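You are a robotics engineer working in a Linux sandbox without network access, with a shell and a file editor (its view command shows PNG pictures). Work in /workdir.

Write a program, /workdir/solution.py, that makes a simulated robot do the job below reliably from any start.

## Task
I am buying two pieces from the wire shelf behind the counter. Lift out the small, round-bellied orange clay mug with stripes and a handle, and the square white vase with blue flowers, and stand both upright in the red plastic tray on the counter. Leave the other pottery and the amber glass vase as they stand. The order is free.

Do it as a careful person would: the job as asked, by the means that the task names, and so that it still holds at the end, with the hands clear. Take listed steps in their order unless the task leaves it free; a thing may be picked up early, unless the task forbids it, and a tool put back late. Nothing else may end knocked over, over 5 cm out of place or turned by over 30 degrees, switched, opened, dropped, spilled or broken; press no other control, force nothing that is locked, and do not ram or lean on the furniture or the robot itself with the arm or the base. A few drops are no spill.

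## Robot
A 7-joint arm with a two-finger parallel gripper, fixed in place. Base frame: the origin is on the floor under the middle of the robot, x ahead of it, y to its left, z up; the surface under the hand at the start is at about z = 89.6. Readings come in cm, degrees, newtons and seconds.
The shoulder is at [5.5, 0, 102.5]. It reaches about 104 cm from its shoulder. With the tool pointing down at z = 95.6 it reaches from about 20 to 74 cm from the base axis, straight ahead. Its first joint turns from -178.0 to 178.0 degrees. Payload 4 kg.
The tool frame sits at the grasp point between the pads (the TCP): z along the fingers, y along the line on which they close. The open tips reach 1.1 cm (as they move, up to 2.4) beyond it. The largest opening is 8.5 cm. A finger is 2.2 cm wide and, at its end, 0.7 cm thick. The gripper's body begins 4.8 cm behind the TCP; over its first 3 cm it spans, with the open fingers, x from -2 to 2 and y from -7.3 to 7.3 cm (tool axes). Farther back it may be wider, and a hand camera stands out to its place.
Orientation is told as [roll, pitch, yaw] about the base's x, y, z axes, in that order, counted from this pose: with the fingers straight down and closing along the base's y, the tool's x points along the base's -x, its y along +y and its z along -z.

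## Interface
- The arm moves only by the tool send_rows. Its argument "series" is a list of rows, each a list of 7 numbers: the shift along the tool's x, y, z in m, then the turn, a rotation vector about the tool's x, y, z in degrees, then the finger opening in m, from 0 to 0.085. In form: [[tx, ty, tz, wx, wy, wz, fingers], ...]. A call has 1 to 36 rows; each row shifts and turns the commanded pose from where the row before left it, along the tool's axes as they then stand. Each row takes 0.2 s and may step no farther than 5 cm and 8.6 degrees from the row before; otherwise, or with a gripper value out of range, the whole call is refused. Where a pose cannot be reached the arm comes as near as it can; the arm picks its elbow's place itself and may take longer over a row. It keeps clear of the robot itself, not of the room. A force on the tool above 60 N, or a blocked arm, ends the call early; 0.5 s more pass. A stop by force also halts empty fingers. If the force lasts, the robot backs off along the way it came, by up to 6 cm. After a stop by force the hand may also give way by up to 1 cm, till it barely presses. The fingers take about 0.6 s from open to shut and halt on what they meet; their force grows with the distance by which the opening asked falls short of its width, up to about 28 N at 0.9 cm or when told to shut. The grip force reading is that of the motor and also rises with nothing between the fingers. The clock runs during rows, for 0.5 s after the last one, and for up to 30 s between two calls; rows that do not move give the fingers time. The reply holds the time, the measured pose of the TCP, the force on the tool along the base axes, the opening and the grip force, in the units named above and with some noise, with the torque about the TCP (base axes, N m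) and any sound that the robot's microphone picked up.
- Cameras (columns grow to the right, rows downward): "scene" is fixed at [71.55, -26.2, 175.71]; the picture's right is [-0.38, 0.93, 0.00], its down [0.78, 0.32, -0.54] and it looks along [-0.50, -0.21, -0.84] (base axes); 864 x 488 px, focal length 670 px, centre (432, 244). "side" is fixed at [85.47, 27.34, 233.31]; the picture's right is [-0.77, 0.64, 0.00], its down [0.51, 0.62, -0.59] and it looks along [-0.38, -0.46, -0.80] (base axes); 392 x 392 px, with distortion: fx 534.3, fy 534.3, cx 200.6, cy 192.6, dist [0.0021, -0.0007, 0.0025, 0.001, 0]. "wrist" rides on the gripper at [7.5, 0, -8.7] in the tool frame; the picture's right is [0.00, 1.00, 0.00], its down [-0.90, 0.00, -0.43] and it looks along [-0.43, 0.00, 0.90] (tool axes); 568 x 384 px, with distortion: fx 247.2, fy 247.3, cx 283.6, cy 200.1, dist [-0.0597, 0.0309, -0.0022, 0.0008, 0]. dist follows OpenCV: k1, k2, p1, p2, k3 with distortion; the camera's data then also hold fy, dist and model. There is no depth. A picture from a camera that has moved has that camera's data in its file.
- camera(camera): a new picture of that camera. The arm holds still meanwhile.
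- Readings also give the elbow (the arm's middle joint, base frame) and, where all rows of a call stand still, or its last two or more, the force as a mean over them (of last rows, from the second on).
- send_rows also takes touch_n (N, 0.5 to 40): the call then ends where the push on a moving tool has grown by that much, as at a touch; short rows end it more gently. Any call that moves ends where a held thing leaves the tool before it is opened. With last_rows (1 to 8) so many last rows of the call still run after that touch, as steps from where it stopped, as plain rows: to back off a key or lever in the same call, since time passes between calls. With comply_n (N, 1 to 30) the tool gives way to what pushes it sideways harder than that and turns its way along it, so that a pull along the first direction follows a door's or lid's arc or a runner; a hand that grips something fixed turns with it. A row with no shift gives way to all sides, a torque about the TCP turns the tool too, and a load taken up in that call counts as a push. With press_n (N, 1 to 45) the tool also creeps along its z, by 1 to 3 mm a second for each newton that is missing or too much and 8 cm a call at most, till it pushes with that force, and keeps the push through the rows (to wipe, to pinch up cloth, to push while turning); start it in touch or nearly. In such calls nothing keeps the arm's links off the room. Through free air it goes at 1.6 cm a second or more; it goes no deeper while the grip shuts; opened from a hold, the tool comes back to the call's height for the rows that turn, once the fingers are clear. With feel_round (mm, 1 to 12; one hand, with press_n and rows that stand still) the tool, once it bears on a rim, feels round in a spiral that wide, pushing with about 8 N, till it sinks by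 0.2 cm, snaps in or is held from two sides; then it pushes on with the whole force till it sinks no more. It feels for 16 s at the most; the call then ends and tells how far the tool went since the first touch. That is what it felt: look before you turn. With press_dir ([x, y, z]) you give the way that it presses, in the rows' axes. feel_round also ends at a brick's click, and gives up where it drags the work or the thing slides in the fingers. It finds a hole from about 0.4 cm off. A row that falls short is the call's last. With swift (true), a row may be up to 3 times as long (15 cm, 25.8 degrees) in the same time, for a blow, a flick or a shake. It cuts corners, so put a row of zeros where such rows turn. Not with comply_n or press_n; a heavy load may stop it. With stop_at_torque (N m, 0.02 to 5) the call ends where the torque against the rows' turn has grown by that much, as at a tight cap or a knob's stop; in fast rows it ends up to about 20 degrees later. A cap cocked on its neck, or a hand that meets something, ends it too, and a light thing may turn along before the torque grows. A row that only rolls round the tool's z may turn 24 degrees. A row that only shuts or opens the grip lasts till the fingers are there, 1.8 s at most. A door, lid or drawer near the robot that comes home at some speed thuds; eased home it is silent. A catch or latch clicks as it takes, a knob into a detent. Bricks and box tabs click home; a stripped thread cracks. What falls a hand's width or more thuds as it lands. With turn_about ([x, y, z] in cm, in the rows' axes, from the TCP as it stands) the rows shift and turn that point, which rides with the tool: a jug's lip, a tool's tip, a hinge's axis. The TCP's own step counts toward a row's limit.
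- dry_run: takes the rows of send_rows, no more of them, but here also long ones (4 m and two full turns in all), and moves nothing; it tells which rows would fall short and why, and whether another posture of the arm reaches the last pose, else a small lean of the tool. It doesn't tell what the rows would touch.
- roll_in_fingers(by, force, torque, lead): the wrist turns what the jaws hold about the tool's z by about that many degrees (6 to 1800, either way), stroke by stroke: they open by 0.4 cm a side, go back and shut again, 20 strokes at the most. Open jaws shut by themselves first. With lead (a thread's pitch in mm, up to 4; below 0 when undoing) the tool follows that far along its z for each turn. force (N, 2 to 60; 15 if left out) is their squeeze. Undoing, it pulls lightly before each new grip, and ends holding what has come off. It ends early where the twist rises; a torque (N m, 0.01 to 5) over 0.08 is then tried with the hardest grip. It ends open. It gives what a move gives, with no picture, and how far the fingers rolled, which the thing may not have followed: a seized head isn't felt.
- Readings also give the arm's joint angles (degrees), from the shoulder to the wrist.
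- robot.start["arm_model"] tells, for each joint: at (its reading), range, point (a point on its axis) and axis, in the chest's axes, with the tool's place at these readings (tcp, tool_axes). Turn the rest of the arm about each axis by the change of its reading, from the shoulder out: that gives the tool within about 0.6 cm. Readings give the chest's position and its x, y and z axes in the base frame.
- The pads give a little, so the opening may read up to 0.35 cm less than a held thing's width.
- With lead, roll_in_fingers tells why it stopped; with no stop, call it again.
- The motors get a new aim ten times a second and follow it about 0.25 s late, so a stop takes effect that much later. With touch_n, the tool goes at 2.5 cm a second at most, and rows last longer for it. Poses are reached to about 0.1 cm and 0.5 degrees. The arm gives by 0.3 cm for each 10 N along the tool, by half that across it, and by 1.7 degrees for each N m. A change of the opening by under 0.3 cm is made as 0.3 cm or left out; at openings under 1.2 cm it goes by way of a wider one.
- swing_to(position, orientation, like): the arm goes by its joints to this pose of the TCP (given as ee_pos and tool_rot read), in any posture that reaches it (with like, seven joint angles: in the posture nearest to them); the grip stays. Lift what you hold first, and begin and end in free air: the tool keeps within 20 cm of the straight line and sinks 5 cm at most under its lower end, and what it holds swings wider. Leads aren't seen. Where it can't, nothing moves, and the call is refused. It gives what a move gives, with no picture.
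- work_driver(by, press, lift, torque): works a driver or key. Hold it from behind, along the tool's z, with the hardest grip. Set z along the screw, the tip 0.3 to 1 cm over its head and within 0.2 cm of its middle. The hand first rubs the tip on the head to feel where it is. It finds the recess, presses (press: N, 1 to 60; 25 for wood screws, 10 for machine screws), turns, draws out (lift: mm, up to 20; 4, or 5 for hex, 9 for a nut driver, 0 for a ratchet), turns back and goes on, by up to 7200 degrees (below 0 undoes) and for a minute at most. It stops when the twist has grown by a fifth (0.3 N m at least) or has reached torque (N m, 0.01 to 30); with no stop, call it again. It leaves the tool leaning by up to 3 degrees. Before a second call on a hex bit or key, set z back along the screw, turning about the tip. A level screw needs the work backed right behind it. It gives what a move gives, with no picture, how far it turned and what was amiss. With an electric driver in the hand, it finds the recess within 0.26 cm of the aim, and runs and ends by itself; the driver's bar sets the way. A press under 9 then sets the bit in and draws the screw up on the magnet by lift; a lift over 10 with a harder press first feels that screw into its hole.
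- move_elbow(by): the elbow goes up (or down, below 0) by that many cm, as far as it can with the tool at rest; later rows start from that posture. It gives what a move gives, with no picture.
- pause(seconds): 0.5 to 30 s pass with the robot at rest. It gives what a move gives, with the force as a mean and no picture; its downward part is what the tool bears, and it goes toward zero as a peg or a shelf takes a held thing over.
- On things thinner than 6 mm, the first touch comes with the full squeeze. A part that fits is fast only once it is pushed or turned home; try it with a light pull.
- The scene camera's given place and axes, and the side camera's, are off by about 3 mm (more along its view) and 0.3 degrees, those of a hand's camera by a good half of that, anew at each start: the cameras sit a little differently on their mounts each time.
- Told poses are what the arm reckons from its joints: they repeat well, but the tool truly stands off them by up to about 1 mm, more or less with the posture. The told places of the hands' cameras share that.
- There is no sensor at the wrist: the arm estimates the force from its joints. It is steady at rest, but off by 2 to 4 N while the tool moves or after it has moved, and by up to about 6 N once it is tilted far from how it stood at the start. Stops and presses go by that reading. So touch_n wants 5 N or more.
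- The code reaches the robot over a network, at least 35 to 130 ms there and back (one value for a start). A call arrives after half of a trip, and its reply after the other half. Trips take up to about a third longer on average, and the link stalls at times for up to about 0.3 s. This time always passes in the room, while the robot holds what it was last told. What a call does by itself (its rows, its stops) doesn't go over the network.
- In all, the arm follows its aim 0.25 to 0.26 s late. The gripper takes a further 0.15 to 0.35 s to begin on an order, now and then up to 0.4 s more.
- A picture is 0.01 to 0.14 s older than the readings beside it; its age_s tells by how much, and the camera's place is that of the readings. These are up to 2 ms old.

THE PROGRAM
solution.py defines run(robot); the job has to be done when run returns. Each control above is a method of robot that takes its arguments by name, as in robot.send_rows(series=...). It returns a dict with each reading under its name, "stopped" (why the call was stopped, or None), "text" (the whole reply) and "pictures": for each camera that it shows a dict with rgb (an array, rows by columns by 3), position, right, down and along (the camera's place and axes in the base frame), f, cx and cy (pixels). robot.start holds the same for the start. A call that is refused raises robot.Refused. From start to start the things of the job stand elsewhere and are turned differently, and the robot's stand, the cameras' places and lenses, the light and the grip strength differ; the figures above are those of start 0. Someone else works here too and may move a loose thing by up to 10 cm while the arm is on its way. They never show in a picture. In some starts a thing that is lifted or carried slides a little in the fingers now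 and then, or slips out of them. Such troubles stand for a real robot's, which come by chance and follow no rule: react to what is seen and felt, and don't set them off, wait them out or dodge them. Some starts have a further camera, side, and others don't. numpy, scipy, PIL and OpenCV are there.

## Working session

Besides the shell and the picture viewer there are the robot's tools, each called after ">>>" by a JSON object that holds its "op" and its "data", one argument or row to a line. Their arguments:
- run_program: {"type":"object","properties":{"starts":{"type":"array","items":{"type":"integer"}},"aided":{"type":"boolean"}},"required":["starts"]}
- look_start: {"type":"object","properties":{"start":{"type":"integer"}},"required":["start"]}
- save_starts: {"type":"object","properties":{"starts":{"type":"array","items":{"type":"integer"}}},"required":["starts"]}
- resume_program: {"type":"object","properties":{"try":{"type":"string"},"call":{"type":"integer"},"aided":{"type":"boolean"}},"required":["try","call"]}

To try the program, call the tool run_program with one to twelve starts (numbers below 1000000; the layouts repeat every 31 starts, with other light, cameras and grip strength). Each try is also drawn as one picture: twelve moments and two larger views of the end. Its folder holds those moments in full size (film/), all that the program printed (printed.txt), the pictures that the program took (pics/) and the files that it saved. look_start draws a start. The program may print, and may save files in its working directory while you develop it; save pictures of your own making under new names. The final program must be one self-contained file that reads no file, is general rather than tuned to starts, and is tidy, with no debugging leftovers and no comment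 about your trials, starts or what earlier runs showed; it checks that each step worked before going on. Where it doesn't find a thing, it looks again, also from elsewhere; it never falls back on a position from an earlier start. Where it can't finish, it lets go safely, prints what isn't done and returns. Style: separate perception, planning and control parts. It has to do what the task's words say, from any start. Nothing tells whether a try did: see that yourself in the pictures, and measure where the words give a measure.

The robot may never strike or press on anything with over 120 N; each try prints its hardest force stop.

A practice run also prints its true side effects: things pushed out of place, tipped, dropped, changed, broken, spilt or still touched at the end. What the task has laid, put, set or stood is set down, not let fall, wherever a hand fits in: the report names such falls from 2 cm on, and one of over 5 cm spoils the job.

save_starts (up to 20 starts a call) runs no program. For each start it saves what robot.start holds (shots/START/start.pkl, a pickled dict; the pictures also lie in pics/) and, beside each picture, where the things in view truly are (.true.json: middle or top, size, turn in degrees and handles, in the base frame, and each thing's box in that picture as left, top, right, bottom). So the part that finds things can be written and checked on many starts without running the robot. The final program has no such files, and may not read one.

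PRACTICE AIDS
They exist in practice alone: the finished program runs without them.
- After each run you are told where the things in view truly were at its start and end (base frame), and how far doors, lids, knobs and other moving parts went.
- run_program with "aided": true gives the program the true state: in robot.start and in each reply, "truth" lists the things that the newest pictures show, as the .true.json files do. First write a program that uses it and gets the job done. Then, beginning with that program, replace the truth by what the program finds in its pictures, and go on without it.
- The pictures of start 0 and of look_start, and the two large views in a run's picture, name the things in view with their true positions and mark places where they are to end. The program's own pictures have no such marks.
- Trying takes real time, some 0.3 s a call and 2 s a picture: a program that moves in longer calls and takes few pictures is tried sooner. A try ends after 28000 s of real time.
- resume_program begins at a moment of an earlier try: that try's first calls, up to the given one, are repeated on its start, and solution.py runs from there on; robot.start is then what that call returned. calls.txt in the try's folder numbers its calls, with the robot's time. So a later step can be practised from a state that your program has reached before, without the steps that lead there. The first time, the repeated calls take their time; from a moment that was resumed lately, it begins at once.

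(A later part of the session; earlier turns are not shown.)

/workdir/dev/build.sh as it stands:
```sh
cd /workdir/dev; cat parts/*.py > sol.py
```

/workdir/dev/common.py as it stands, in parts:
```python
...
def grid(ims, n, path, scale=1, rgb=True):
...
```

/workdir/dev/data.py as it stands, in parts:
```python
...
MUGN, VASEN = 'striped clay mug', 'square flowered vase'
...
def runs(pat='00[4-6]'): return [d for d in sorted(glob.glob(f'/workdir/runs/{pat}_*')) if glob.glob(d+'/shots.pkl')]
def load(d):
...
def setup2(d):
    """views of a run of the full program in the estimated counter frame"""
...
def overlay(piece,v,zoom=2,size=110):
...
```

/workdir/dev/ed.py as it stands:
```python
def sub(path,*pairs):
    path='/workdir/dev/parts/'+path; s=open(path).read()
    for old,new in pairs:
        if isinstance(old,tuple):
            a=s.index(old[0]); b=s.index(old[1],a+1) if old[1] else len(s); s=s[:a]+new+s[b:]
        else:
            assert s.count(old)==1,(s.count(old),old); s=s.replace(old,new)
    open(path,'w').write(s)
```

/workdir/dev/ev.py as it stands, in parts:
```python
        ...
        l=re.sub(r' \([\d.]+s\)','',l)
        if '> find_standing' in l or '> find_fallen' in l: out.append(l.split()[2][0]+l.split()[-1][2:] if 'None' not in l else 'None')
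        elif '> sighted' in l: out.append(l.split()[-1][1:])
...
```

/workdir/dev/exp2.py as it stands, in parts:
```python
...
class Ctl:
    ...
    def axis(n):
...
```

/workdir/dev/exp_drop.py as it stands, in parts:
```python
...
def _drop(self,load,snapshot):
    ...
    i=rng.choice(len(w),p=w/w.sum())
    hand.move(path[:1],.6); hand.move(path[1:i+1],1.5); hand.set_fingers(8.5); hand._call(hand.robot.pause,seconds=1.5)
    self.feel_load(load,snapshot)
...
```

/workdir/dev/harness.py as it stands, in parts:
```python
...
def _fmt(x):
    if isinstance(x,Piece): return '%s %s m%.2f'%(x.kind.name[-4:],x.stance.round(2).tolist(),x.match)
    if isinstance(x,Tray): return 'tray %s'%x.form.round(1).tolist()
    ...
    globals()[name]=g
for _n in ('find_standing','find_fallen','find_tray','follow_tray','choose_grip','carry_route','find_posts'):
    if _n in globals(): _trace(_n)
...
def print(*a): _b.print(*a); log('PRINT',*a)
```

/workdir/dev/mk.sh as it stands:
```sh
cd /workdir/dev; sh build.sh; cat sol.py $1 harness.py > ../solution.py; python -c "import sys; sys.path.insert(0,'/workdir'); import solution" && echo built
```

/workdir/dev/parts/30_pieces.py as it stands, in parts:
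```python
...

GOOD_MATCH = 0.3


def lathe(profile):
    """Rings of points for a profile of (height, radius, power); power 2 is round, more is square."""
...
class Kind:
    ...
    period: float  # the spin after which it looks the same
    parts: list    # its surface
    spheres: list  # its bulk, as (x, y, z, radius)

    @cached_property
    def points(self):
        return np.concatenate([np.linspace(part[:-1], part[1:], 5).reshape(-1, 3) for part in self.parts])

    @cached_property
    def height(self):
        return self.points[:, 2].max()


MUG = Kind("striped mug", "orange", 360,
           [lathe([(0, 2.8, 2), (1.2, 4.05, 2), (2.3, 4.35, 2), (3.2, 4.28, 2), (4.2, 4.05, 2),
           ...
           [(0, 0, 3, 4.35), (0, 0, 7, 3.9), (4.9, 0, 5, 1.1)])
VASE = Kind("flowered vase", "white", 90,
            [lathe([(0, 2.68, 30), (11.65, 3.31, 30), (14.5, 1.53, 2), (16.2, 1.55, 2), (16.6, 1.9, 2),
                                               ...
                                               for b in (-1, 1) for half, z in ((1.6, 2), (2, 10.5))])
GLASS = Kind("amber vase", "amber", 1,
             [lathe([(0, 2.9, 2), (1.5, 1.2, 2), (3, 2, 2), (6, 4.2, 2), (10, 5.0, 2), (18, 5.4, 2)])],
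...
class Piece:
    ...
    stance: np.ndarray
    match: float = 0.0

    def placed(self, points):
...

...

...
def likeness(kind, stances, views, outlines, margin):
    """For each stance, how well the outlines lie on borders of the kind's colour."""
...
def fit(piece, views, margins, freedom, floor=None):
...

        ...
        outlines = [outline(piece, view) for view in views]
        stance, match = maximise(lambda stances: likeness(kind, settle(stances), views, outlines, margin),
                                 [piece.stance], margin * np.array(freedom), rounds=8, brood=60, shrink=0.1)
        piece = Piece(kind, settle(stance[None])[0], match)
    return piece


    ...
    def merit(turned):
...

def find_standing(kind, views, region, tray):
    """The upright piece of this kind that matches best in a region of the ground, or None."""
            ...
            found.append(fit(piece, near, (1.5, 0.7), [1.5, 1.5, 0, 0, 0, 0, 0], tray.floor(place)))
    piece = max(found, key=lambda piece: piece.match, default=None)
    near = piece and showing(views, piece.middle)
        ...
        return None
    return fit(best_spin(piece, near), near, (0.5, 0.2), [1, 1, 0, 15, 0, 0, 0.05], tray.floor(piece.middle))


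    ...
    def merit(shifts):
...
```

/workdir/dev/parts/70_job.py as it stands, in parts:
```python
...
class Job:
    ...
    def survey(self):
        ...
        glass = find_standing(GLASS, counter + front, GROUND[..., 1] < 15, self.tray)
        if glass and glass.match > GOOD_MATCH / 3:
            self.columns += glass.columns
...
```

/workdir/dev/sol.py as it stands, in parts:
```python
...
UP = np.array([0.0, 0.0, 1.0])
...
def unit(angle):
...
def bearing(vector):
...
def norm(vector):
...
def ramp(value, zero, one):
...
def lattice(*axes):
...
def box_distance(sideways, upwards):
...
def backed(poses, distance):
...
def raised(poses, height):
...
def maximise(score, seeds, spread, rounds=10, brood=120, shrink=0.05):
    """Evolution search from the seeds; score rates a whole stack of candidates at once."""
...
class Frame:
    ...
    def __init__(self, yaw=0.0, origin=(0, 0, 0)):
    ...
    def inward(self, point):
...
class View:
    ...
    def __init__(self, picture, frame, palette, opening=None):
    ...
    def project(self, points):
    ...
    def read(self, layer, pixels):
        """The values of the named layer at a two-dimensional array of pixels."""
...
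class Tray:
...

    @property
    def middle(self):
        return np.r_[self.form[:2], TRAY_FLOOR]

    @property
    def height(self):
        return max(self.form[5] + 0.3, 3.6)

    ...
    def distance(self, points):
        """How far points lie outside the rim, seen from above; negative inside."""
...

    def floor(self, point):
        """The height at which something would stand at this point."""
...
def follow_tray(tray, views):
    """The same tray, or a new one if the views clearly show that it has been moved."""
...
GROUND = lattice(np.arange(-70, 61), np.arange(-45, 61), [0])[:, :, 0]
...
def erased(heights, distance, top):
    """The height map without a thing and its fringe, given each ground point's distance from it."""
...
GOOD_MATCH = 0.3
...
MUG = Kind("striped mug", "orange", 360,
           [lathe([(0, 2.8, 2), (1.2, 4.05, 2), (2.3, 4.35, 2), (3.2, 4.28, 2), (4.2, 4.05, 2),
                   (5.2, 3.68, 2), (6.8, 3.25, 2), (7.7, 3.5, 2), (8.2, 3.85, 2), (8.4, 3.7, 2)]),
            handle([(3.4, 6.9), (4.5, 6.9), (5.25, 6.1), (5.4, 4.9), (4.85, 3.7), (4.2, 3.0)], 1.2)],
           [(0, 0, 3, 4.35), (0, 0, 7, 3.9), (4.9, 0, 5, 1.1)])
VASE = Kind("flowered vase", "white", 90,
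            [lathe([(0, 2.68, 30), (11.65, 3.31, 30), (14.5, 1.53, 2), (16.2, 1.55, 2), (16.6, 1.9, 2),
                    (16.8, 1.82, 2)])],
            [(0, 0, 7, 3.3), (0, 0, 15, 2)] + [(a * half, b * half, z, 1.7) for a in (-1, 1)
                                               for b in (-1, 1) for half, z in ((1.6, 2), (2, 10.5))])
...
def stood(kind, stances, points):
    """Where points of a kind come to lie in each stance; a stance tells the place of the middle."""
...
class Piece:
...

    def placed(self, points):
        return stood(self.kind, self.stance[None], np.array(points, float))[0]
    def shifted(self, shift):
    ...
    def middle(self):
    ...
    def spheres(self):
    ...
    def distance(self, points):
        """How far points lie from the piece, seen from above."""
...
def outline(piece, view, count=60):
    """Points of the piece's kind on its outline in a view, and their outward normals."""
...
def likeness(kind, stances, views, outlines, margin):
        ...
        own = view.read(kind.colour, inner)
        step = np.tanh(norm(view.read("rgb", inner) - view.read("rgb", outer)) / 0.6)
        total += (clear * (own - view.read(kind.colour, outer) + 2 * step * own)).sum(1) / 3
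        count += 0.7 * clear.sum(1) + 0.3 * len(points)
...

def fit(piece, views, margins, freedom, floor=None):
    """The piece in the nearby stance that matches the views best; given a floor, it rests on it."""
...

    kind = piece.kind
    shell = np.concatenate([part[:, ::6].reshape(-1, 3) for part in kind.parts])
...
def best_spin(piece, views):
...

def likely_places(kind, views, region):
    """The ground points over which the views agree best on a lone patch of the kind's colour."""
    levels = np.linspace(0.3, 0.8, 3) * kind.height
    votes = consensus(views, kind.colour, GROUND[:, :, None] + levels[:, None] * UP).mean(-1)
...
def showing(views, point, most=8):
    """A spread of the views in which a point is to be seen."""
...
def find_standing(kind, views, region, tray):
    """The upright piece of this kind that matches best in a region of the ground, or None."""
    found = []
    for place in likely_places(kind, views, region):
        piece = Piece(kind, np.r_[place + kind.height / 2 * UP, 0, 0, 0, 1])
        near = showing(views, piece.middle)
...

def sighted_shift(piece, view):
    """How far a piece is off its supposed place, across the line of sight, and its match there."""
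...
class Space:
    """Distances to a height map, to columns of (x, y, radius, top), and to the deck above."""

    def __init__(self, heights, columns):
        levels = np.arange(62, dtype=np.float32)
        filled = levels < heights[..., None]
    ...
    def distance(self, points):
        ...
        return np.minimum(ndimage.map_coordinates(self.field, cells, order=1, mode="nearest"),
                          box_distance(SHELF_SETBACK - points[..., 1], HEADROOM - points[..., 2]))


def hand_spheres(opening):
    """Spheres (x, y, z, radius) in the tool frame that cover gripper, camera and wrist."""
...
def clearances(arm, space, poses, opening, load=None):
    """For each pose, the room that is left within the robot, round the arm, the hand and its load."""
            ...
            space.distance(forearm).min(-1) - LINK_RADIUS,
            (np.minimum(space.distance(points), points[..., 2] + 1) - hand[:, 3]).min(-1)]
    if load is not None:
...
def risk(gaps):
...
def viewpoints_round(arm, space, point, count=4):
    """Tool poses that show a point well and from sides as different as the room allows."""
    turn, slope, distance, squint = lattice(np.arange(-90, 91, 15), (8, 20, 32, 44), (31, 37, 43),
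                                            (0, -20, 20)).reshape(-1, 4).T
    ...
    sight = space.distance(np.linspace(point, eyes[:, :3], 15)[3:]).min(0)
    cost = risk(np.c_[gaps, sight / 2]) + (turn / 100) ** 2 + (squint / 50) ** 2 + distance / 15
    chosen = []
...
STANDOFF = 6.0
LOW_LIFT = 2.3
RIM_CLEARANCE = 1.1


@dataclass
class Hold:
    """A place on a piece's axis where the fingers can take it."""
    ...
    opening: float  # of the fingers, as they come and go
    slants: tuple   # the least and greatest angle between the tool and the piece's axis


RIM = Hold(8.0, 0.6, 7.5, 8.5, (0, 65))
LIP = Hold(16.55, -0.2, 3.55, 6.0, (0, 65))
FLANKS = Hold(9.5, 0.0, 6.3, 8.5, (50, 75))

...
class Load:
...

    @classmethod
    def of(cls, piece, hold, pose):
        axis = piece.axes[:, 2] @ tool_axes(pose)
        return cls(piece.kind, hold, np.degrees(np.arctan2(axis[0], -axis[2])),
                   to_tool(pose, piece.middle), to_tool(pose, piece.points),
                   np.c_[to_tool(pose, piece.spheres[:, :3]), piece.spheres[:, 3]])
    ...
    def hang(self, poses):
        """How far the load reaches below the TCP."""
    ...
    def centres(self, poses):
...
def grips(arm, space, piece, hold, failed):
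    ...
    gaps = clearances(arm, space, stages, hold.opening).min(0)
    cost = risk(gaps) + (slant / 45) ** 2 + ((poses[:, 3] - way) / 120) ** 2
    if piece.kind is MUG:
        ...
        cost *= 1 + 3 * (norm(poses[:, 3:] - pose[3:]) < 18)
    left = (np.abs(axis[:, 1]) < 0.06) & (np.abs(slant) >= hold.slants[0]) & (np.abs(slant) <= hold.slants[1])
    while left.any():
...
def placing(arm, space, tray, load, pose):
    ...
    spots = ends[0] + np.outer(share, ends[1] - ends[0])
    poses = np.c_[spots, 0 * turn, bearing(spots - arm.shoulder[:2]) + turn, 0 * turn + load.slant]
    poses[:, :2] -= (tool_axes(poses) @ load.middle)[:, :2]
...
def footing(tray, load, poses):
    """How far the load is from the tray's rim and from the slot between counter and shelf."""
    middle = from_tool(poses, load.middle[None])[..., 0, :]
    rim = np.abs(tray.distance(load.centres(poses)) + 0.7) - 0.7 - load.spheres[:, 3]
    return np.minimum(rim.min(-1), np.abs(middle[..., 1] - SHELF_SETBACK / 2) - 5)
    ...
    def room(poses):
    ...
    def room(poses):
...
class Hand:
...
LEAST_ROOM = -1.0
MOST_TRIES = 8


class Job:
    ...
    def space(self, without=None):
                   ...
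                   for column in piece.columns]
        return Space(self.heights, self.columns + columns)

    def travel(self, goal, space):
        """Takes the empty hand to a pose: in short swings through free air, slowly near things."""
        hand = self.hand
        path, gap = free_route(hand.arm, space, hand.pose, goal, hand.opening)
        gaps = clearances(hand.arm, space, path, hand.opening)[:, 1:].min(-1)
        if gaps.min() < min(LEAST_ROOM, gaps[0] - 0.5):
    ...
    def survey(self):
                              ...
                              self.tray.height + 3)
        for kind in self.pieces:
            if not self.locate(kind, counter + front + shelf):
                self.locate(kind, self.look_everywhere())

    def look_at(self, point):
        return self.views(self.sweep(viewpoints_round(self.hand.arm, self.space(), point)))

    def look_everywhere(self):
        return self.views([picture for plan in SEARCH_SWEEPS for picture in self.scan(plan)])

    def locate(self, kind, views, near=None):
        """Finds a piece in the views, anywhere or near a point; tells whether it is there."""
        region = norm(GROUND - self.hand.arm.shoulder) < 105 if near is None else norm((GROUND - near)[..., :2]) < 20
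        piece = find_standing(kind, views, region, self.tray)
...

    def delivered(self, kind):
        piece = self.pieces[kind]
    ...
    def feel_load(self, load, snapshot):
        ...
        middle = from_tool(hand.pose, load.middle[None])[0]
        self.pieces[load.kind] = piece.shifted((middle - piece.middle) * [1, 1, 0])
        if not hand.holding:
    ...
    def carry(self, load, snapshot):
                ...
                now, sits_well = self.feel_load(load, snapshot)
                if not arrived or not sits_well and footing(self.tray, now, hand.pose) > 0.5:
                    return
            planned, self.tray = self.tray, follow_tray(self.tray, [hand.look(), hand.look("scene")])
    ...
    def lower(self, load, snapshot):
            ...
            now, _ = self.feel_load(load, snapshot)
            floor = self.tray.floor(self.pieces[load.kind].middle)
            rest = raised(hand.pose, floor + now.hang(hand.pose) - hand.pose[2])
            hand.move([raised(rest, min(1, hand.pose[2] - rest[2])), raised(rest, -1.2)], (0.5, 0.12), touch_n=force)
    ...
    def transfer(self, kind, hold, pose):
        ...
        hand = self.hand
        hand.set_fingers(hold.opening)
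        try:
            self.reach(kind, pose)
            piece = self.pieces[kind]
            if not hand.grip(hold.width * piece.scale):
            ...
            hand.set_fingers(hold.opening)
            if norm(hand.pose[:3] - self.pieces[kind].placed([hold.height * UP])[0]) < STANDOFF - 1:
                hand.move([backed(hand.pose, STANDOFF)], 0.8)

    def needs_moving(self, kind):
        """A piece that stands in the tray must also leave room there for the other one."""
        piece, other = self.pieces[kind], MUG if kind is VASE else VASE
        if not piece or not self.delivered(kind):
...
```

View /workdir/dev/v/a.png

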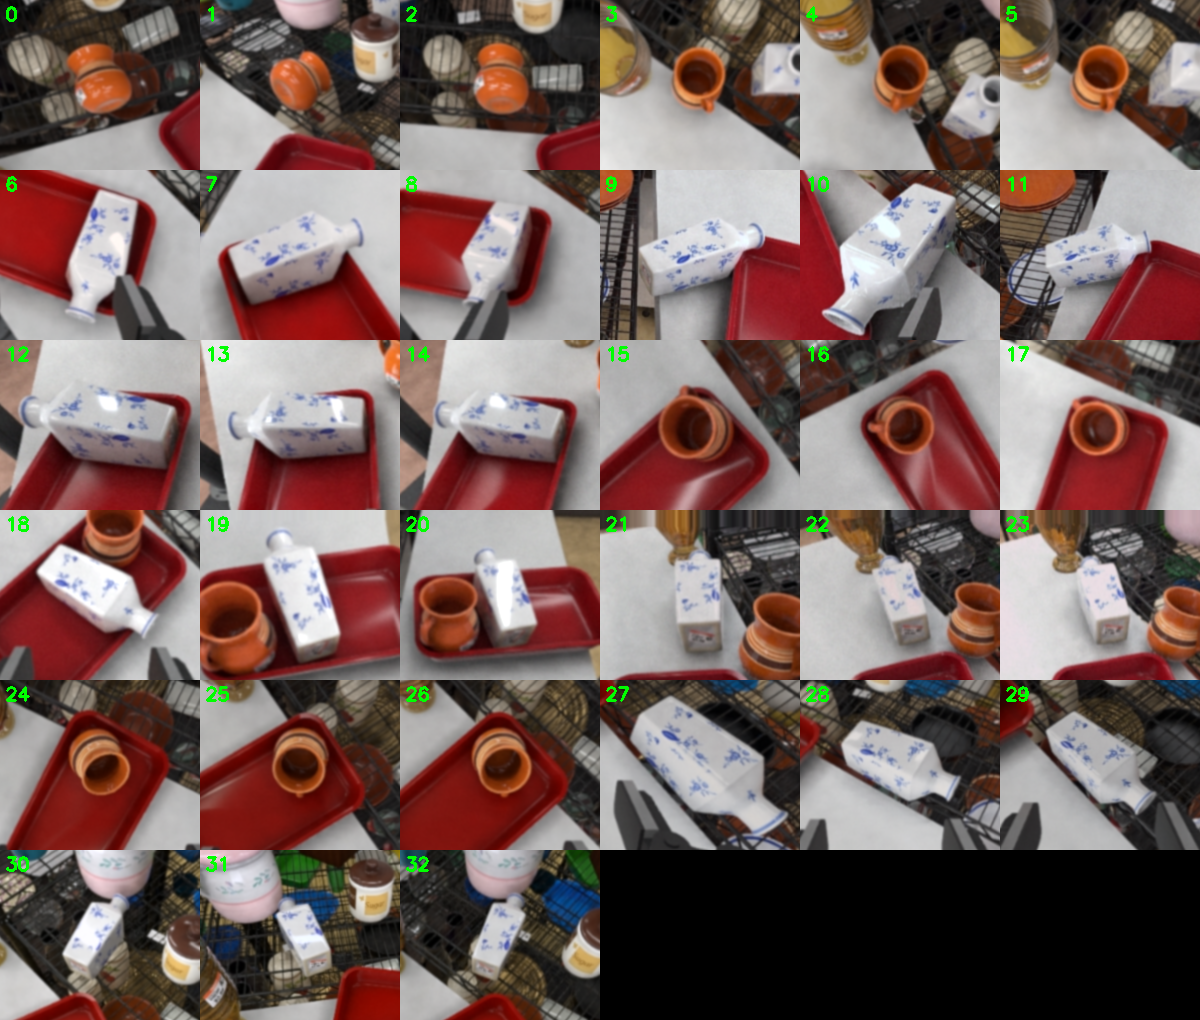

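```bash
cd /workdir/dev && cat > e1.py <<'E'
from ed import sub
sub('30_pieces.py',
('''        step = np.tanh(norm(view.read("rgb", inner) - view.read("rgb", outer)) / 0.6)
''','''        step = norm(view.read("rgb", inner) - view.read("rgb", outer))
        beyond = view.read(kind.colour, outer)
        step = np.tanh(step / (0.6 - 0.5 * beyond * (kind is VASE)))
'''),('(own - view.read(kind.colour, outer) + 2','(own - beyond + 2'),
('def likely_places(kind, views, region):','def likely_places(kind, views, region, height):'),
('0.8, 3) * kind.height','0.8, 3) * height'),('in likely_places(kind, views, region):','in likely_places(kind, views, region, kind.height):'),
('def sighted_shift(','''def find_fallen(kind, views, region, scale):
    """The leaning or lying piece of this kind that matches best in a region of the ground, or None."""
    found = []
    for place in likely_places(kind, views, region, 8)[:2]:
        near = showing(views, place + 4 * UP, 5)
        for way, lean in lattice(np.arange(0, 360, 30), (15, 50, 85)).reshape(-1, 2) if near else []:
            piece = Piece(kind, np.r_[place + 4 * UP, way, lean * unit(way + 90), scale])
            found.append((fit(piece, near, (1.5, 0.7), [1.5, 1.5, 1, 0, 6, 6, 0]), near))
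    found = [fit(best_spin(piece, near), near, (0.7, 0.4, 0.25, 0.2), [1, 1, 1, 15, 15, 15, 0])
             for piece, near in sorted(found, key=lambda option: -option[0].match)[:8]]
    return max(found, key=lambda piece: piece.match, default=None)


def sighted_shift('''))
E
python e1.py; sh mk.sh; cat > t_fl2.py <<'E'
from data import *
from sol import *
import pickle,time,sys
from multiprocessing import Pool
D=pickle.load(open(sys.argv[1] if len(sys.argv)>1 else 'fallen.pkl','rb'))
def one(i):
    e=D[i]; k=MUG if e['kind']=='mug' else VASE; reg=norm((GROUND-e['expected'])[...,:2])<22; t=time.process_time()
    s=find_standing(k,e['views'],reg,e['tray']); p=find_fallen(k,e['views'],reg,e['size'][2]/k.height*1.015)
    txt='%s %s tilt %2d  stand %.2f  fallen %.2f lean %3.0f err %s  %.0fs'%(e['run'],e['kind'],e['tilt'],s.match if s else -1,p.match,p.lean,(p.middle-e['centre']).round(1),time.process_time()-t)
    return txt,[overlay(p,v,1.2,84) for v in e['views'][::3]] if e['tilt']>15 else []
if __name__=='__main__':
    cv2.setNumThreads(1)
    with Pool(4) as P: R=P.map(one,range(len(D)))
    print(*[r[0] for r in R],sep='\n'); grid([i for r in R for i in r[1]],6,'v/a.png')
E
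nproc; OMP_NUM_THREADS=1 python t_fl2.py
```

```text
built
2
33 mug tilt 97  stand 0.25  fallen 0.48 lean  96 err [0.5 0.  0.9]  6s
33 ase tilt  0  stand 0.21  fallen 0.29 lean  41 err [ 32.9 -39.6  -7.1]  5s
34 mug tilt 10  stand 0.46  fallen 0.57 lean  10 err [-0.7  0.4  0.1]  7s
34 ase tilt 82  stand 0.22  fallen 0.49 lean  81 err [ 0.3  0.1 -0.3]  4s
36 mug tilt  0  stand 0.52  fallen 0.55 lean   3 err [-0.  -0.5  0.2]  6s
36 ase tilt 80  stand 0.31  fallen 0.56 lean  79 err [-0.1  0.1  0.1]  5s
37 mug tilt 11  stand 0.43  fallen 0.56 lean   9 err [ 0.7  0.9 -0.2]  6s
37 ase tilt 83  stand 0.23  fallen 0.44 lean  81 err [-0.8  0.1 -1. ]  5s
38 mug tilt  0  stand 0.51  fallen 0.50 lean   1 err [-0.7  0.1  0.4]  5s
38 ase tilt  0  stand 0.65  fallen 0.66 lean   0 err [-0.  -0.1  0.5]  2s
39 mug tilt 19  stand 0.40  fallen 0.56 lean  21 err [ 0.4 -0.4 -0.1]  5s
39 ase tilt 82  stand 0.28  fallen 0.50 lean 108 err [ 2.6 -1.  -1.1]  4s
40 mug tilt 11  stand 0.38  fallen 0.48 lean  10 err [-0.6 -0.1 -0.2]  5s
40 ase tilt 87  stand 0.36  fallen 0.55 lean  42 err [-0.9  0.4 -0.5]  2s
42 mug tilt  0  stand 0.56  fallen 0.62 lean   1 err [-0.9  0.2  0.2]  5s
42 ase tilt  0  stand 0.68  fallen 0.74 lean   2 err [-0.2 -0.   0.2]  4s
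44 mug tilt 38  stand 0.30  fallen 0.65 lean  43 err [-0.5  0.4  0.8]  6s
44 ase tilt 87  stand 0.27  fallen 0.82 lean  86 err [0.1 0.1 0.2]  4s
14 ase tilt 87  stand 0.31  fallen 0.55 lean  92 err [0.2 0.  0.6]  4s
```

View /workdir/dev/v/a.png

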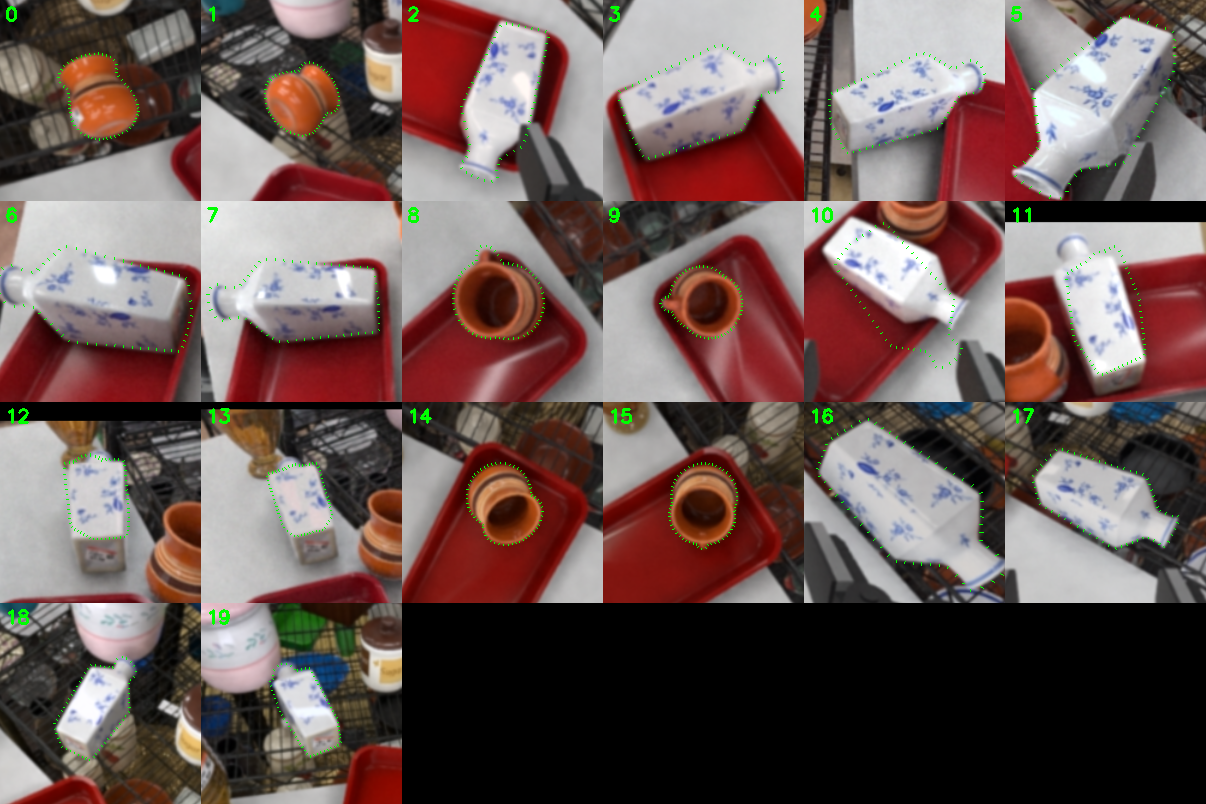

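```bash
cd /workdir/dev && cat > e1.py <<'E'
from ed import sub
sub('30_pieces.py',
(('def fit(piece','    kind = piece.kind'),'''def fit(piece, views, margins, freedom, floor, play=0.0):
    """The piece in the nearby stance that matches the views best, resting on the floor but for some play."""
    def settle(stances):
        stances = np.c_[stances[:, :6], np.clip(stances[:, 6], 0.88, 1.14)]
        hover = stood(kind, stances, shell)[..., 2].min(1) - floor
        stances[:, 2] -= hover - hover.clip(-play, play)
        return stances

'''),
('[1.5, 1.5, 1, 0, 6, 6, 0])','[1.5, 1.5, 1, 0, 6, 6, 0], 0, 0.5)'),('[1, 1, 1, 15, 15, 15, 0])','[1, 1, 1, 15, 15, 15, 0], 0, 1.2)'))
E
python e1.py; sh mk.sh; sed -i 's/Pool(4)/Pool(2)/' t_fl2.py; OMP_NUM_THREADS=1 python t_fl2.py | grep "ase\|tilt [1-9][0-9]"; cat > t_vp.py <<'E'
from data import *
from sol import *
for e in pickle.load(open('fallen.pkl','rb'))[::2]:
    print(e['run'],e['centre'].round(),[(int(bearing(e['centre']-v.position)),int(np.degrees(np.arctan2(norm((v.position-e['centre'])[:2]),v.position[2]-e['centre'][2]))),int(norm(v.position-e['centre']))) for v in e['views']])
E
python t_vp.py
```

```text
built
33 mug tilt 97  stand 0.25  fallen 0.48 lean  96 err [0.5 0.1 0.9]  6s
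33 ase tilt  0  stand 0.21  fallen 0.29 lean  84 err [ 31.6 -43.1  -3.2]  5s
34 mug tilt 10  stand 0.46  fallen 0.57 lean  10 err [-0.7  0.4  0.1]  6s
34 ase tilt 82  stand 0.22  fallen 0.49 lean  82 err [ 0.3  0.1 -0.3]  4s
36 ase tilt 80  stand 0.31  fallen 0.56 lean  79 err [-0.   0.1  0.1]  5s
37 mug tilt 11  stand 0.43  fallen 0.56 lean   9 err [ 0.7  0.9 -0.2]  6s
37 ase tilt 83  stand 0.23  fallen 0.42 lean 109 err [-0.5  0.1 -0.1]  4s
38 ase tilt  0  stand 0.65  fallen 0.66 lean   0 err [-0.  -0.1  0.5]  3s
39 mug tilt 19  stand 0.40  fallen 0.56 lean  21 err [ 0.4 -0.4 -0.1]  6s
39 ase tilt 82  stand 0.28  fallen 0.46 lean  96 err [ 3.  -0.4  0. ]  4s
40 mug tilt 11  stand 0.38  fallen 0.48 lean  10 err [-0.6 -0.1 -0.2]  6s
40 ase tilt 87  stand 0.36  fallen 0.53 lean  68 err [ 2.3 -0.9  2.4]  3s
42 ase tilt  0  stand 0.68  fallen 0.74 lean   1 err [-0.2  0.   0.2]  4s
44 mug tilt 38  stand 0.30  fallen 0.65 lean  42 err [-0.5  0.4  0.8]  6s
44 ase tilt 87  stand 0.27  fallen 0.82 lean  86 err [0.1 0.1 0.1]  4s
14 ase tilt 87  stand 0.31  fallen 0.55 lean  92 err [0.1 0.  0.6]  4s
33 [-0.  7.  4.] [(133, 20, 45), (113, 28, 46), (136, 33, 49), (151, 54, 54)]
34 [-16.   0.   4.] [(124, 7, 42), (108, 19, 42), (154, 43, 42), (154, 19, 42)]
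36 [4. 4. 4.] [(124, 20, 43), (143, 43, 42), (90, 9, 43), (54, 10, 43)]
37 [-13.  -0.   5.] [(130, 7, 42), (153, 45, 42), (154, 20, 42), (-177, 45, 42)]
38 [-30.  11.   4.] [(136, 33, 51), (131, 42, 54), (146, 58, 60), (163, 56, 56)]
39 [ 9. -9.  5.] [(169, 20, 36), (138, 19, 42), (94, 6, 42), (38, 6, 42)]
40 [2. 1. 4.] [(98, 8, 42), (87, 20, 42), (147, 19, 42), (133, 44, 42)]
42 [-16.  10.   5.] [(109, 10, 36), (122, 21, 43), (165, 33, 43), (136, 45, 43)]
44 [-5. -3.  5.] [(89, 2, 41), (110, 15, 40), (165, 41, 40), (152, 15, 40)]
14 [-14.  15.   3.] [(145, 40, 55), (118, 41, 56), (127, 50, 57), (96, 48, 55)]
```

```bash
cd /workdir/dev && cat > t_bl.py <<'E'
from data import *
from sol import *
ims=[]
for e in pickle.load(open('fallen.pkl','rb')):
    if e['kind']=='ase' and e['run'] in('34','37','39','40','14','42'):
        for v in e['views'][::3]:
            c=v.project(e['centre'][None])[0]; b=(v.rgb[...,2]-v.rgb[...,:2].mean(-1))/(v.rgb[...,2]+.2)
            b=b-cv2.medianBlur(np.uint8(np.clip(b*400+128,0,255)),15).astype(np.float32).clip(128,255)/400+.32
            for im in (np.clip(v.rgb*200,0,255),np.dstack([ramp(b,.015,.08)*255]*3)): ims.append(cv2.getRectSubPix(im.astype(np.uint8),(160,140),tuple(map(float,c))))
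grid(ims,8,'v/a.png')
E
python t_bl.py
```

```text
(no output)
```

View /workdir/dev/v/a.png

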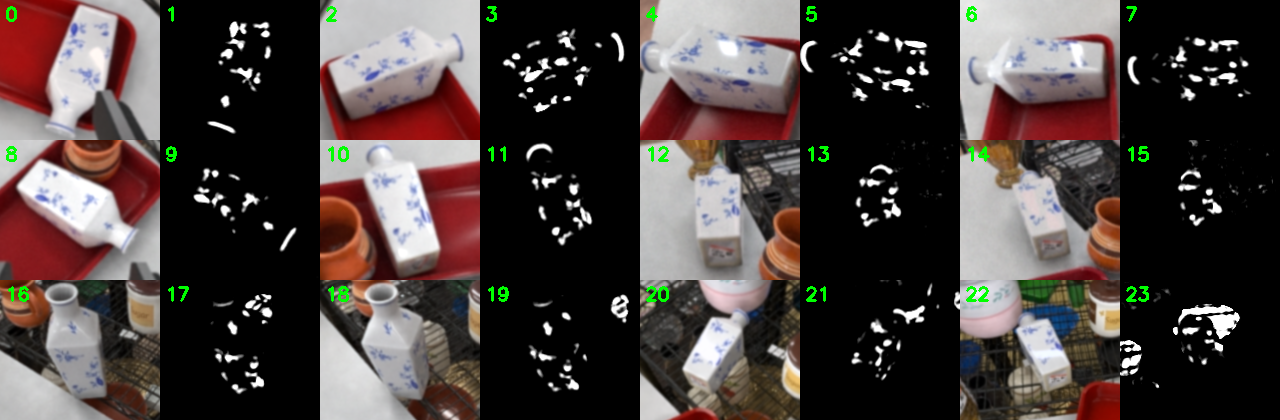

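```bash
cd /workdir/dev && cat > e1.py <<'E'
from ed import sub
sub('10_view.py',('''    @cached_property
    def flowered(self):''','''    @cached_property
    def marks(self):
        """Small blue marks."""
        blue = (self.rgb[..., 2] - self.rgb[..., :2].mean(-1)) / (self.rgb[..., 2] + 0.2)
        blue = cv2.morphologyEx(np.maximum(blue, 0), cv2.MORPH_TOPHAT, np.ones((15, 15), np.uint8))
        return cv2.GaussianBlur(ramp(blue, 0.025, 0.09), (0, 0), 1.5)

    @cached_property
    def flowered(self):'''))
sub('30_pieces.py',
('''def fit(piece''','''def vase_skin():
    """Points on the vase's four faces and on the ring round its lip, each with their normals."""
    across, height, way = lattice(np.linspace(-0.85, 0.85, 6), np.linspace(0.8, 11, 11), (0, 90, 180, 270)).reshape(-1, 3).T
    half = np.interp(height, *VASE.parts[0][:2, 0, [2, 0]].T)[:, None]
    faces = np.c_[half * (unit(way) + across[:, None] * unit(way + 90)), height]
    around = np.pad(unit(np.arange(0, 360, 20)), ((0, 0), (0, 1)))
    return (faces, np.c_[unit(way), 0 * way]), (1.8 * around + 16.4 * UP, around)


VASE_SKIN = vase_skin()


def patterning(stances, views):
    """For each stance of the vase, how well the views agree on its flowers and show its blue ring."""
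    def seen(points, normals):
        points, tips = stood(VASE, stances, points), stood(VASE, stances, points + normals)
        for view in views:
            pixels, sight = view.project(points), view.position - stances[:, :3]
            facing = ((tips - points) @ (sight / norm(sight)[:, None])[..., None])[..., 0]
            yield ramp(facing, 0.15, 0.4) * view.read("clear", pixels), view.read("marks", pixels)

    (shown, marks), (ring_shown, ring) = (np.swapaxes(list(seen(*part)), 0, 1) for part in VASE_SKIN)
    shared = (shown * marks).sum(0) ** 2 - np.square(shown * marks).sum(0)
    possible = (shown * (shown.sum(0) - shown) * (marks ** 2 + 0.05)).sum(0)
    return (shared.sum(1) / (possible.sum(1) + 1)
            + 0.3 * (ring_shown * ring).sum((0, 2)) / (ring_shown.sum((0, 2)) + 3))


def fit(piece'''),
('''    kind = piece.kind
    shell =''','''    def merit(stances):
        stances = settle(stances)
        match = likeness(kind, stances, views, outlines, margin)
        return match + 0.7 * patterning(stances, views) if kind is VASE else match

    kind = piece.kind
    shell ='''),
(('        stance, match = maximise(lambda stances: likeness(kind, settle','    return piece\n'),'''        stance, best = maximise(merit, [piece.stance], margin * np.array(freedom), rounds=8, brood=60, shrink=0.1)
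        stances = settle(stance[None])
        piece = Piece(kind, stances[0], likeness(kind, stances, views, outlines, margin)[0], best)
'''),
('    match: float = 0.0\n','    match: float = 0.0  # of the outline alone\n    merit: float = 0.0  # of all that is seen of it\n'),
('''    piece = max(found, key=lambda piece: piece.match''','''    piece = max(found, key=lambda piece: piece.merit'''),
('-option[0].match)[:8]','-option[0].merit)[:6]'),
('''    return max(found, key=lambda piece: piece.match''','''    return max(found, key=lambda piece: piece.merit'''))
E
python e1.py; sh mk.sh; sed -i "s/stand %.2f  fallen %.2f/stand %.2f %.2f fallen %.2f %.2f/; s/s.match if s else -1,p.match,/s.match,s.merit,p.match,p.merit,/; s/^def one/D=[e for e in D if len(sys.argv)<3 or e['kind']==sys.argv[2]]\ndef one/" t_fl2.py; OMP_NUM_THREADS=1 python t_fl2.py fallen.pkl ase
```

```text
built
33 ase tilt  0  stand 0.20 0.20 fallen 0.14 0.61 lean  80 err [ 53.8 -37.   -2.5]  9s
34 ase tilt 82  stand 0.19 0.55 fallen 0.43 1.02 lean  84 err [-0.1  0.   0.1]  8s
36 ase tilt 80  stand 0.28 0.77 fallen 0.56 1.19 lean  79 err [-0.   0.1  0.1]  9s
37 ase tilt 83  stand 0.23 0.64 fallen 0.41 1.02 lean  86 err [-0.6  0.  -0.6]  8s
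38 ase tilt  0  stand 0.60 1.02 fallen 0.61 1.04 lean   1 err [-0.   0.   0.5]  5s
39 ase tilt 82  stand 0.23 0.62 fallen 0.42 0.92 lean  81 err [-0.1 -0.1 -0. ]  8s
40 ase tilt 87  stand 0.33 0.68 fallen 0.53 1.07 lean  91 err [-0.4  0.3 -0.2]  5s
42 ase tilt  0  stand 0.67 1.18 fallen 0.74 1.26 lean   1 err [-0.2 -0.1  0.2]  8s
44 ase tilt 87  stand 0.27 0.72 fallen 0.81 1.42 lean  87 err [0.1 0.1 0.1]  9s
14 ase tilt 87  stand 0.30 0.61 fallen 0.54 1.14 lean  91 err [0.2 0.  0.6]  9s
```

```bash
cd /workdir/dev && cat > e1.py <<'E'
from ed import sub
sub('10_view.py',('''    def floor(self, point):''','''    def wall_distance(self, points):
        """How far points are from the wall, seen from above."""
        return np.abs(self.distance(points) + 0.7) - 0.7

    def floor(self, point):'''))
sub('45_space.py',
('''    def __init__(self, heights, columns):
''','''    def __init__(self, heights, columns, tray):
        self.tray = tray
'''),
('''def hand_spheres''','''    def footroom(self, points):
        """How far points are above the counter and the tray, with some allowance for their being well known."""
        if not self.tray:
            return points[..., 2]
        wall = box_distance(self.tray.wall_distance(points), points[..., 2] - self.tray.height)
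        return 2 * np.minimum(points[..., 2], wall)


def hand_spheres'''),
('''points[..., 2]))


    def footroom''','''points[..., 2]))

    def footroom'''),
('''(np.minimum(space.distance(points), points[..., 2] + 1) - hand[:, 3]).min(-1)]''','''(np.minimum(space.distance(points), space.footroom(points)) - hand[:, 3]).min(-1)]'''),
('return 2 * np.minimum(points[..., 2], wall)','return np.minimum(points[..., 2], wall) + 0.3'),
('(8, 20, 32, 44)','(-15, 5, 20, 32, 44)'),
('cost = risk(np.c_[gaps, sight / 2])','cost = risk(np.c_[gaps, sight / 2, poses[:, 2] / 2 - 5])'))
sub('50_plan.py',
('''    slants: tuple   # the least and greatest angle between the tool and the piece's axis
''','''    slants: tuple   # the least and greatest angle between the tool and the piece's axis
    skew: float     # how far the piece may lean towards a finger
'''),
('(0, 65))\nLIP','(0, 95), 20)\nLIP'),('(0, 65))\nFLANKS','(0, 75), 8)\nFLANKS'),('Hold(9.5, 0.0, 6.3, 8.5, (50, 75))','Hold(9.5, -0.8, 6.3, 8.5, (55, 88), 4)'),
('RIM_CLEARANCE = 1.1\n','RIM_CLEARANCE = 1.1\nMOST_TILT = 80.0\n'),
('''    cost = risk(gaps) + (slant / 45) ** 2 + ((poses''','''    skew = np.degrees(np.arcsin(np.abs(axis[:, 1]).clip(0, 1))) / hold.skew
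    cost = risk(gaps) + (slant / 45) ** 2 + 2 * skew ** 2 + ((poses'''),
('left = (np.abs(axis[:, 1]) < 0.06) &','left = (skew <= 1) &'),
('0 * turn + load.slant]','0 * turn + load.upright_tilt]'),
('''    @cached_property
    def _hangs(self):''','''    @property
    def upright_tilt(self):
        """The tool's tilt for setting it down; what lean may then be left, the piece takes up itself."""
        return np.clip(self.slant, -MOST_TILT, MOST_TILT)

    @cached_property
    def _hangs(self):'''),
('''    rim = np.abs(tray.distance(load.centres(poses)) + 0.7) - 0.7 - load.spheres[:, 3]''','''    rim = tray.wall_distance(load.centres(poses)) - load.spheres[:, 3]'''))
sub('30_pieces.py',
('''    def placed(self, points):''','''    @classmethod
    def standing(cls, kind, place, spin=0.0, scale=1.0):
        return cls(kind, np.r_[place[:2], scale * kind.height / 2, spin, 0, 0, scale])

    def placed(self, points):'''),
('Piece(kind, np.r_[place + kind.height / 2 * UP, 0, 0, 0, 1])','Piece.standing(kind, place)'),
('def sighted_shift(','''def find_piece(kind, views, region, tray, scale):
    """The piece of this kind, standing or fallen, or None if nothing in the region matches well."""
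    piece, fallen = find_standing(kind, views, region, tray), find_fallen(kind, views, region, scale)
    if fallen and (not piece or fallen.lean > 6 and fallen.merit > piece.merit + 0.05):
        piece = fallen
    return piece if piece and piece.match > GOOD_MATCH else None


def stays(piece, views):
    """Whether the views bear out that a piece is still as it was."""
    views = showing(views, piece.middle)
    outlines = [outline(piece, view) for view in views]
    return bool(views) and likeness(piece.kind, piece.stance[None], views, outlines, 0.4)[0] > 0.7 * piece.match


def sighted_shift('''))
sub('70_job.py',
('return Space(self.heights, self.columns + columns)','return Space(self.heights, self.columns + columns, self.tray)'),
(('        for kind in self.pieces:\n            if not self.locate','    def look_at'),'''        for kind in self.pieces:
            piece = find_standing(kind, counter + front + shelf, self.within_reach, self.tray)
            if not piece or piece.match < GOOD_MATCH:
                piece = find_piece(kind, self.look_everywhere(), self.within_reach, self.tray, 1.0)
            if piece:
                self.heights = erased(self.heights, piece.distance(GROUND), piece.points[:, 2].max())
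            self.pieces[kind] = piece

    @property
    def within_reach(self):
        return norm(GROUND - self.hand.arm.shoulder) < 105

'''),
(('    def locate(','    def delivered'),'''    def review(self, kind, with_neighbour=True):
        """Looks afresh how a piece is: first where it should be, then everywhere."""
        last, other = self.pieces[kind], self.pieces[OTHER[kind]]
        views = self.look_at(last.middle)
        self.tray = follow_tray(self.tray, views)
        piece = find_piece(kind, views, last.distance(GROUND) < 18, self.tray, last.scale)
        if not piece or piece.lean or last.distance(piece.middle) > 8:
            piece = piece or find_piece(kind, self.look_everywhere(), self.within_reach, self.tray, last.scale)
            self.pieces[kind] = last = piece or last
            views += self.look_at(last.middle)
            piece = find_piece(kind, views, last.distance(GROUND) < 5, self.tray, last.scale) or piece
        self.pieces[kind] = piece
        if not piece:
            self.columns += last.columns
        if with_neighbour and other and last.distance(other.middle) < 18 and not stays(other, views):
            self.review(other.kind, with_neighbour=False)

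'''),
('MOST_TRIES = 8\n','MOST_TRIES = 8\nOTHER = {MUG: VASE, VASE: MUG}\n'),
('''        hand = self.hand
        self.travel(backed(pose, STANDOFF), self.space())
''','''        hand = self.hand
'''),
('piece.shifted((middle - piece.middle) * [1, 1, 0])','Piece.standing(load.kind, middle, piece.stance[3], piece.scale)'),
('''                if not arrived or not sits_well and footing(self.tray, now, hand.pose) > 0.5:
''','''                can_stand = footing(self.tray, now, hand.pose) > 0.5 and abs(hand.pose[4] - now.slant) < 10
                if not arrived or can_stand and not sits_well:
'''),
('''            floor = self.tray.floor(self.pieces[load.kind].middle)
''','''            if 5 < abs(hand.pose[4] - now.upright_tilt) < 25:
                righted = np.r_[hand.pose[:4], now.upright_tilt]
                hand.move([raised(righted, now.hang(righted) - now.hang(hand.pose))], 0.6, touch_n=8)
            floor = self.tray.floor(self.pieces[load.kind].middle)
'''),
('''        hand.set_fingers(hold.opening)
        try:
''','''        hand.set_fingers(hold.opening)
        self.travel(backed(pose, STANDOFF), self.space())
        try:
'''),
(('            if norm(hand.pose[:3] - self.pieces[kind].placed','    def needs_moving'),'''            if norm(hand.pose[:3] - backed(pose, STANDOFF)[:3]) > 1:
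                self.draw_back(kind)

    def draw_back(self, kind):
        """Draws the open fingers back off a piece, as far as there is room."""
        hand = self.hand
        path = np.linspace(hand.pose, backed(hand.pose, STANDOFF), 7)
        gaps = clearances(hand.arm, self.space(without=kind), path, hand.opening)[:, 1:].min(-1)
        hand.move(path[np.minimum.accumulate(gaps) > min(gaps[0] - 0.3, 0)], 0.8)

'''),
('self.pieces[kind], MUG if kind is VASE else VASE','self.pieces[kind], OTHER[kind]'))
E
python e1.py; sh mk.sh; cat > t_sv.py <<'E'
from data import *
from sol import *
import sol,time
from multiprocessing import Pool
def one(d):
    V,T,f,tray=setup2(d); sv=[v for v in V if 'survey' in v.tag and v.cam=='wrist']; t=time.process_time()
    p=find_standing(VASE,sv,GROUND[...,0]>-99,tray); t=time.process_time()-t; q=find_piece(VASE,sv,p.distance(GROUND)>12,tray,1.); r=find_standing(VASE,sv,p.distance(GROUND)>12,tray)
    m=find_standing(MUG,sv,GROUND[...,0]>-99,tray); n=find_piece(MUG,sv,m.distance(GROUND)>8,tray,1.)
    fm=lambda q: q and '%.2f/%.2f@%d,%d l%d'%(q.match,q.merit,*q.middle[:2],q.lean)
    return '%s %.2f/%.2f err %s top %.2f %.0fs | false %s %s | mug %.2f false %s'%(d[-11:],p.match,p.merit,(p.middle-f.inward(T[VASEN]['centre']))[:2].round(1),p.points[:,2].max()+f.origin[2]-T[VASEN]['foot_top_z'][1],t,fm(r),fm(q),m.match,fm(n))
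if __name__=='__main__':
    cv2.setNumThreads(1)
    with Pool(2) as P: print(*P.map(one,[d for d in runs('01[45]') if not d.endswith('41')]),sep='\n')
E
OMP_NUM_THREADS=1 python t_sv.py
```

```text
built
/014_start0 0.63/1.02 err [-0. -0.] top 0.22 2s | false 0.23/0.26@-47,30 l0 None | mug 0.49 false None
/014_start1 0.67/1.10 err [-0.3 -0.1] top 0.22 2s | false 0.33/0.33@8,-5 l0 None | mug 0.63 false None
014_start14 0.69/1.23 err [ 0.3 -0.1] top 0.35 2s | false 0.26/0.30@-29,29 l0 None | mug 0.54 false None
014_start19 0.56/0.97 err [ 0.2 -0.1] top 0.08 2s | false 0.26/0.28@-26,33 l0 0.31/0.74@29,5 l42 | mug 0.66 false None
015_start33 0.63/0.99 err [-0.1 -0.2] top 0.38 1s | false 0.27/0.29@-27,28 l0 0.33/0.75@27,4 l33 | mug 0.55 false None
015_start34 0.67/1.01 err [-0.2 -0.1] top 0.22 2s | false 0.26/0.37@24,3 l0 None | mug 0.61 false None
015_start36 0.66/1.06 err [-0.2 -0. ] top 0.28 2s | false 0.19/0.41@62,35 l0 None | mug 0.66 false None
015_start37 0.65/1.15 err [0.1 0.6] top -0.23 2s | false 0.09/0.52@63,37 l0 None | mug 0.58 false None
015_start38 0.56/1.02 err [-0.  0.] top 0.40 1s | false 0.24/0.32@22,2 l0 None | mug 0.60 false None
015_start39 0.61/1.02 err [-0.1 -0.4] top 0.39 2s | false 0.30/0.41@23,2 l0 None | mug 0.45 false None
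015_start40 0.70/1.12 err [0.1 0. ] top 0.06 2s | false 0.18/0.32@58,33 l0 None | mug 0.63 false None
015_start42 0.59/0.97 err [-0.2  0.3] top -0.04 1s | false 0.32/0.40@25,2 l0 0.35/0.78@28,4 l42 | mug 0.58 false None
015_start44 0.68/1.19 err [0.  0.1] top 0.16 2s | false 0.28/0.35@28,2 l0 None | mug 0.65 false None
```

```bash
cd /workdir/dev && cat > e1.py <<'E'
from ed import sub
sub('30_pieces.py',('GOOD_MATCH = 0.3\n\n\n',''),
('    parts: list    # its surface\n','    sure: float    # the merit of a fit from which on it counts as found\n    parts: list    # its surface\n'),
('"orange", 360,','"orange", 360, 0.3,'),('"white", 90,','"white", 90, 0.65,'),('"amber", 1,','"amber", 1, 0.1,'),
('''    return fit(best_spin(piece, near), near, (0.5, 0.2), [1, 1, 0, 15, 0, 0, 0.05], tray.floor(piece.middle))
''','''    piece = fit(best_spin(piece, near), near, (0.5, 0.2), [1, 1, 0, 15, 0, 0, 0 if scale else 0.05],
                tray.floor(piece.middle))
    return piece if piece.merit > kind.sure else None
'''),
('def find_standing(kind, views, region, tray):','def find_standing(kind, views, region, tray, scale=None):'),
('Piece.standing(kind, place)','Piece.standing(kind, place, 0, scale or 1)'),
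('''    return max(found, key=lambda piece: piece.merit, default=None)
''','''    return max((piece for piece in found if piece.merit > 1.25 * kind.sure),
               key=lambda piece: piece.merit, default=None)
'''),
(('    piece, fallen = find_standing','def stays'),'''    standing = find_standing(kind, views, region, tray, scale)
    fallen = find_fallen(kind, views, region, scale or 1)
    if fallen and (not standing or fallen.lean > 6 and fallen.merit > standing.merit + 0.05):
        return fallen
    return standing


'''),('def find_piece(kind, views, region, tray, scale):','def find_piece(kind, views, region, tray, scale=None):'))
sub('70_job.py',('if glass and glass.match > GOOD_MATCH / 3:','if glass:'),
('''            piece = find_standing(kind, counter + front + shelf, self.within_reach, self.tray)
            if not piece or piece.match < GOOD_MATCH:
                piece = find_piece(kind, self.look_everywhere(), self.within_reach, self.tray, 1.0)
''','''            piece = (find_standing(kind, counter + front + shelf, self.within_reach, self.tray)
                     or find_piece(kind, self.look_everywhere(), self.within_reach, self.tray))
'''))
E
python e1.py; sed -i 's/hand.move(path\[:1\],.6); hand.move(path\[1:i+1\],1.5); hand.set/hand.move(path[:1],.6) and hand.move(path[1:i+1],1.5); hand.set/' exp_drop.py; sed -i "s/('find_standing','find_fallen',/('find_standing','find_piece',/; s/return '%s %s m%.2f'%(x.kind.name\[-4:\],x.stance.round(2).tolist(),x.match)/return '%s %s m%.2f%s'%(x.kind.name[-4:],x.stance.round(2).tolist(),x.merit,'L%d'%x.lean if x.lean else '')/" harness.py; sed -i "s/'> find_fallen' in l/'> find_piece' in l and ('L' in l or 'None' in l)/" ev.py; sh mk.sh exp_drop.py
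```

```text
built
```

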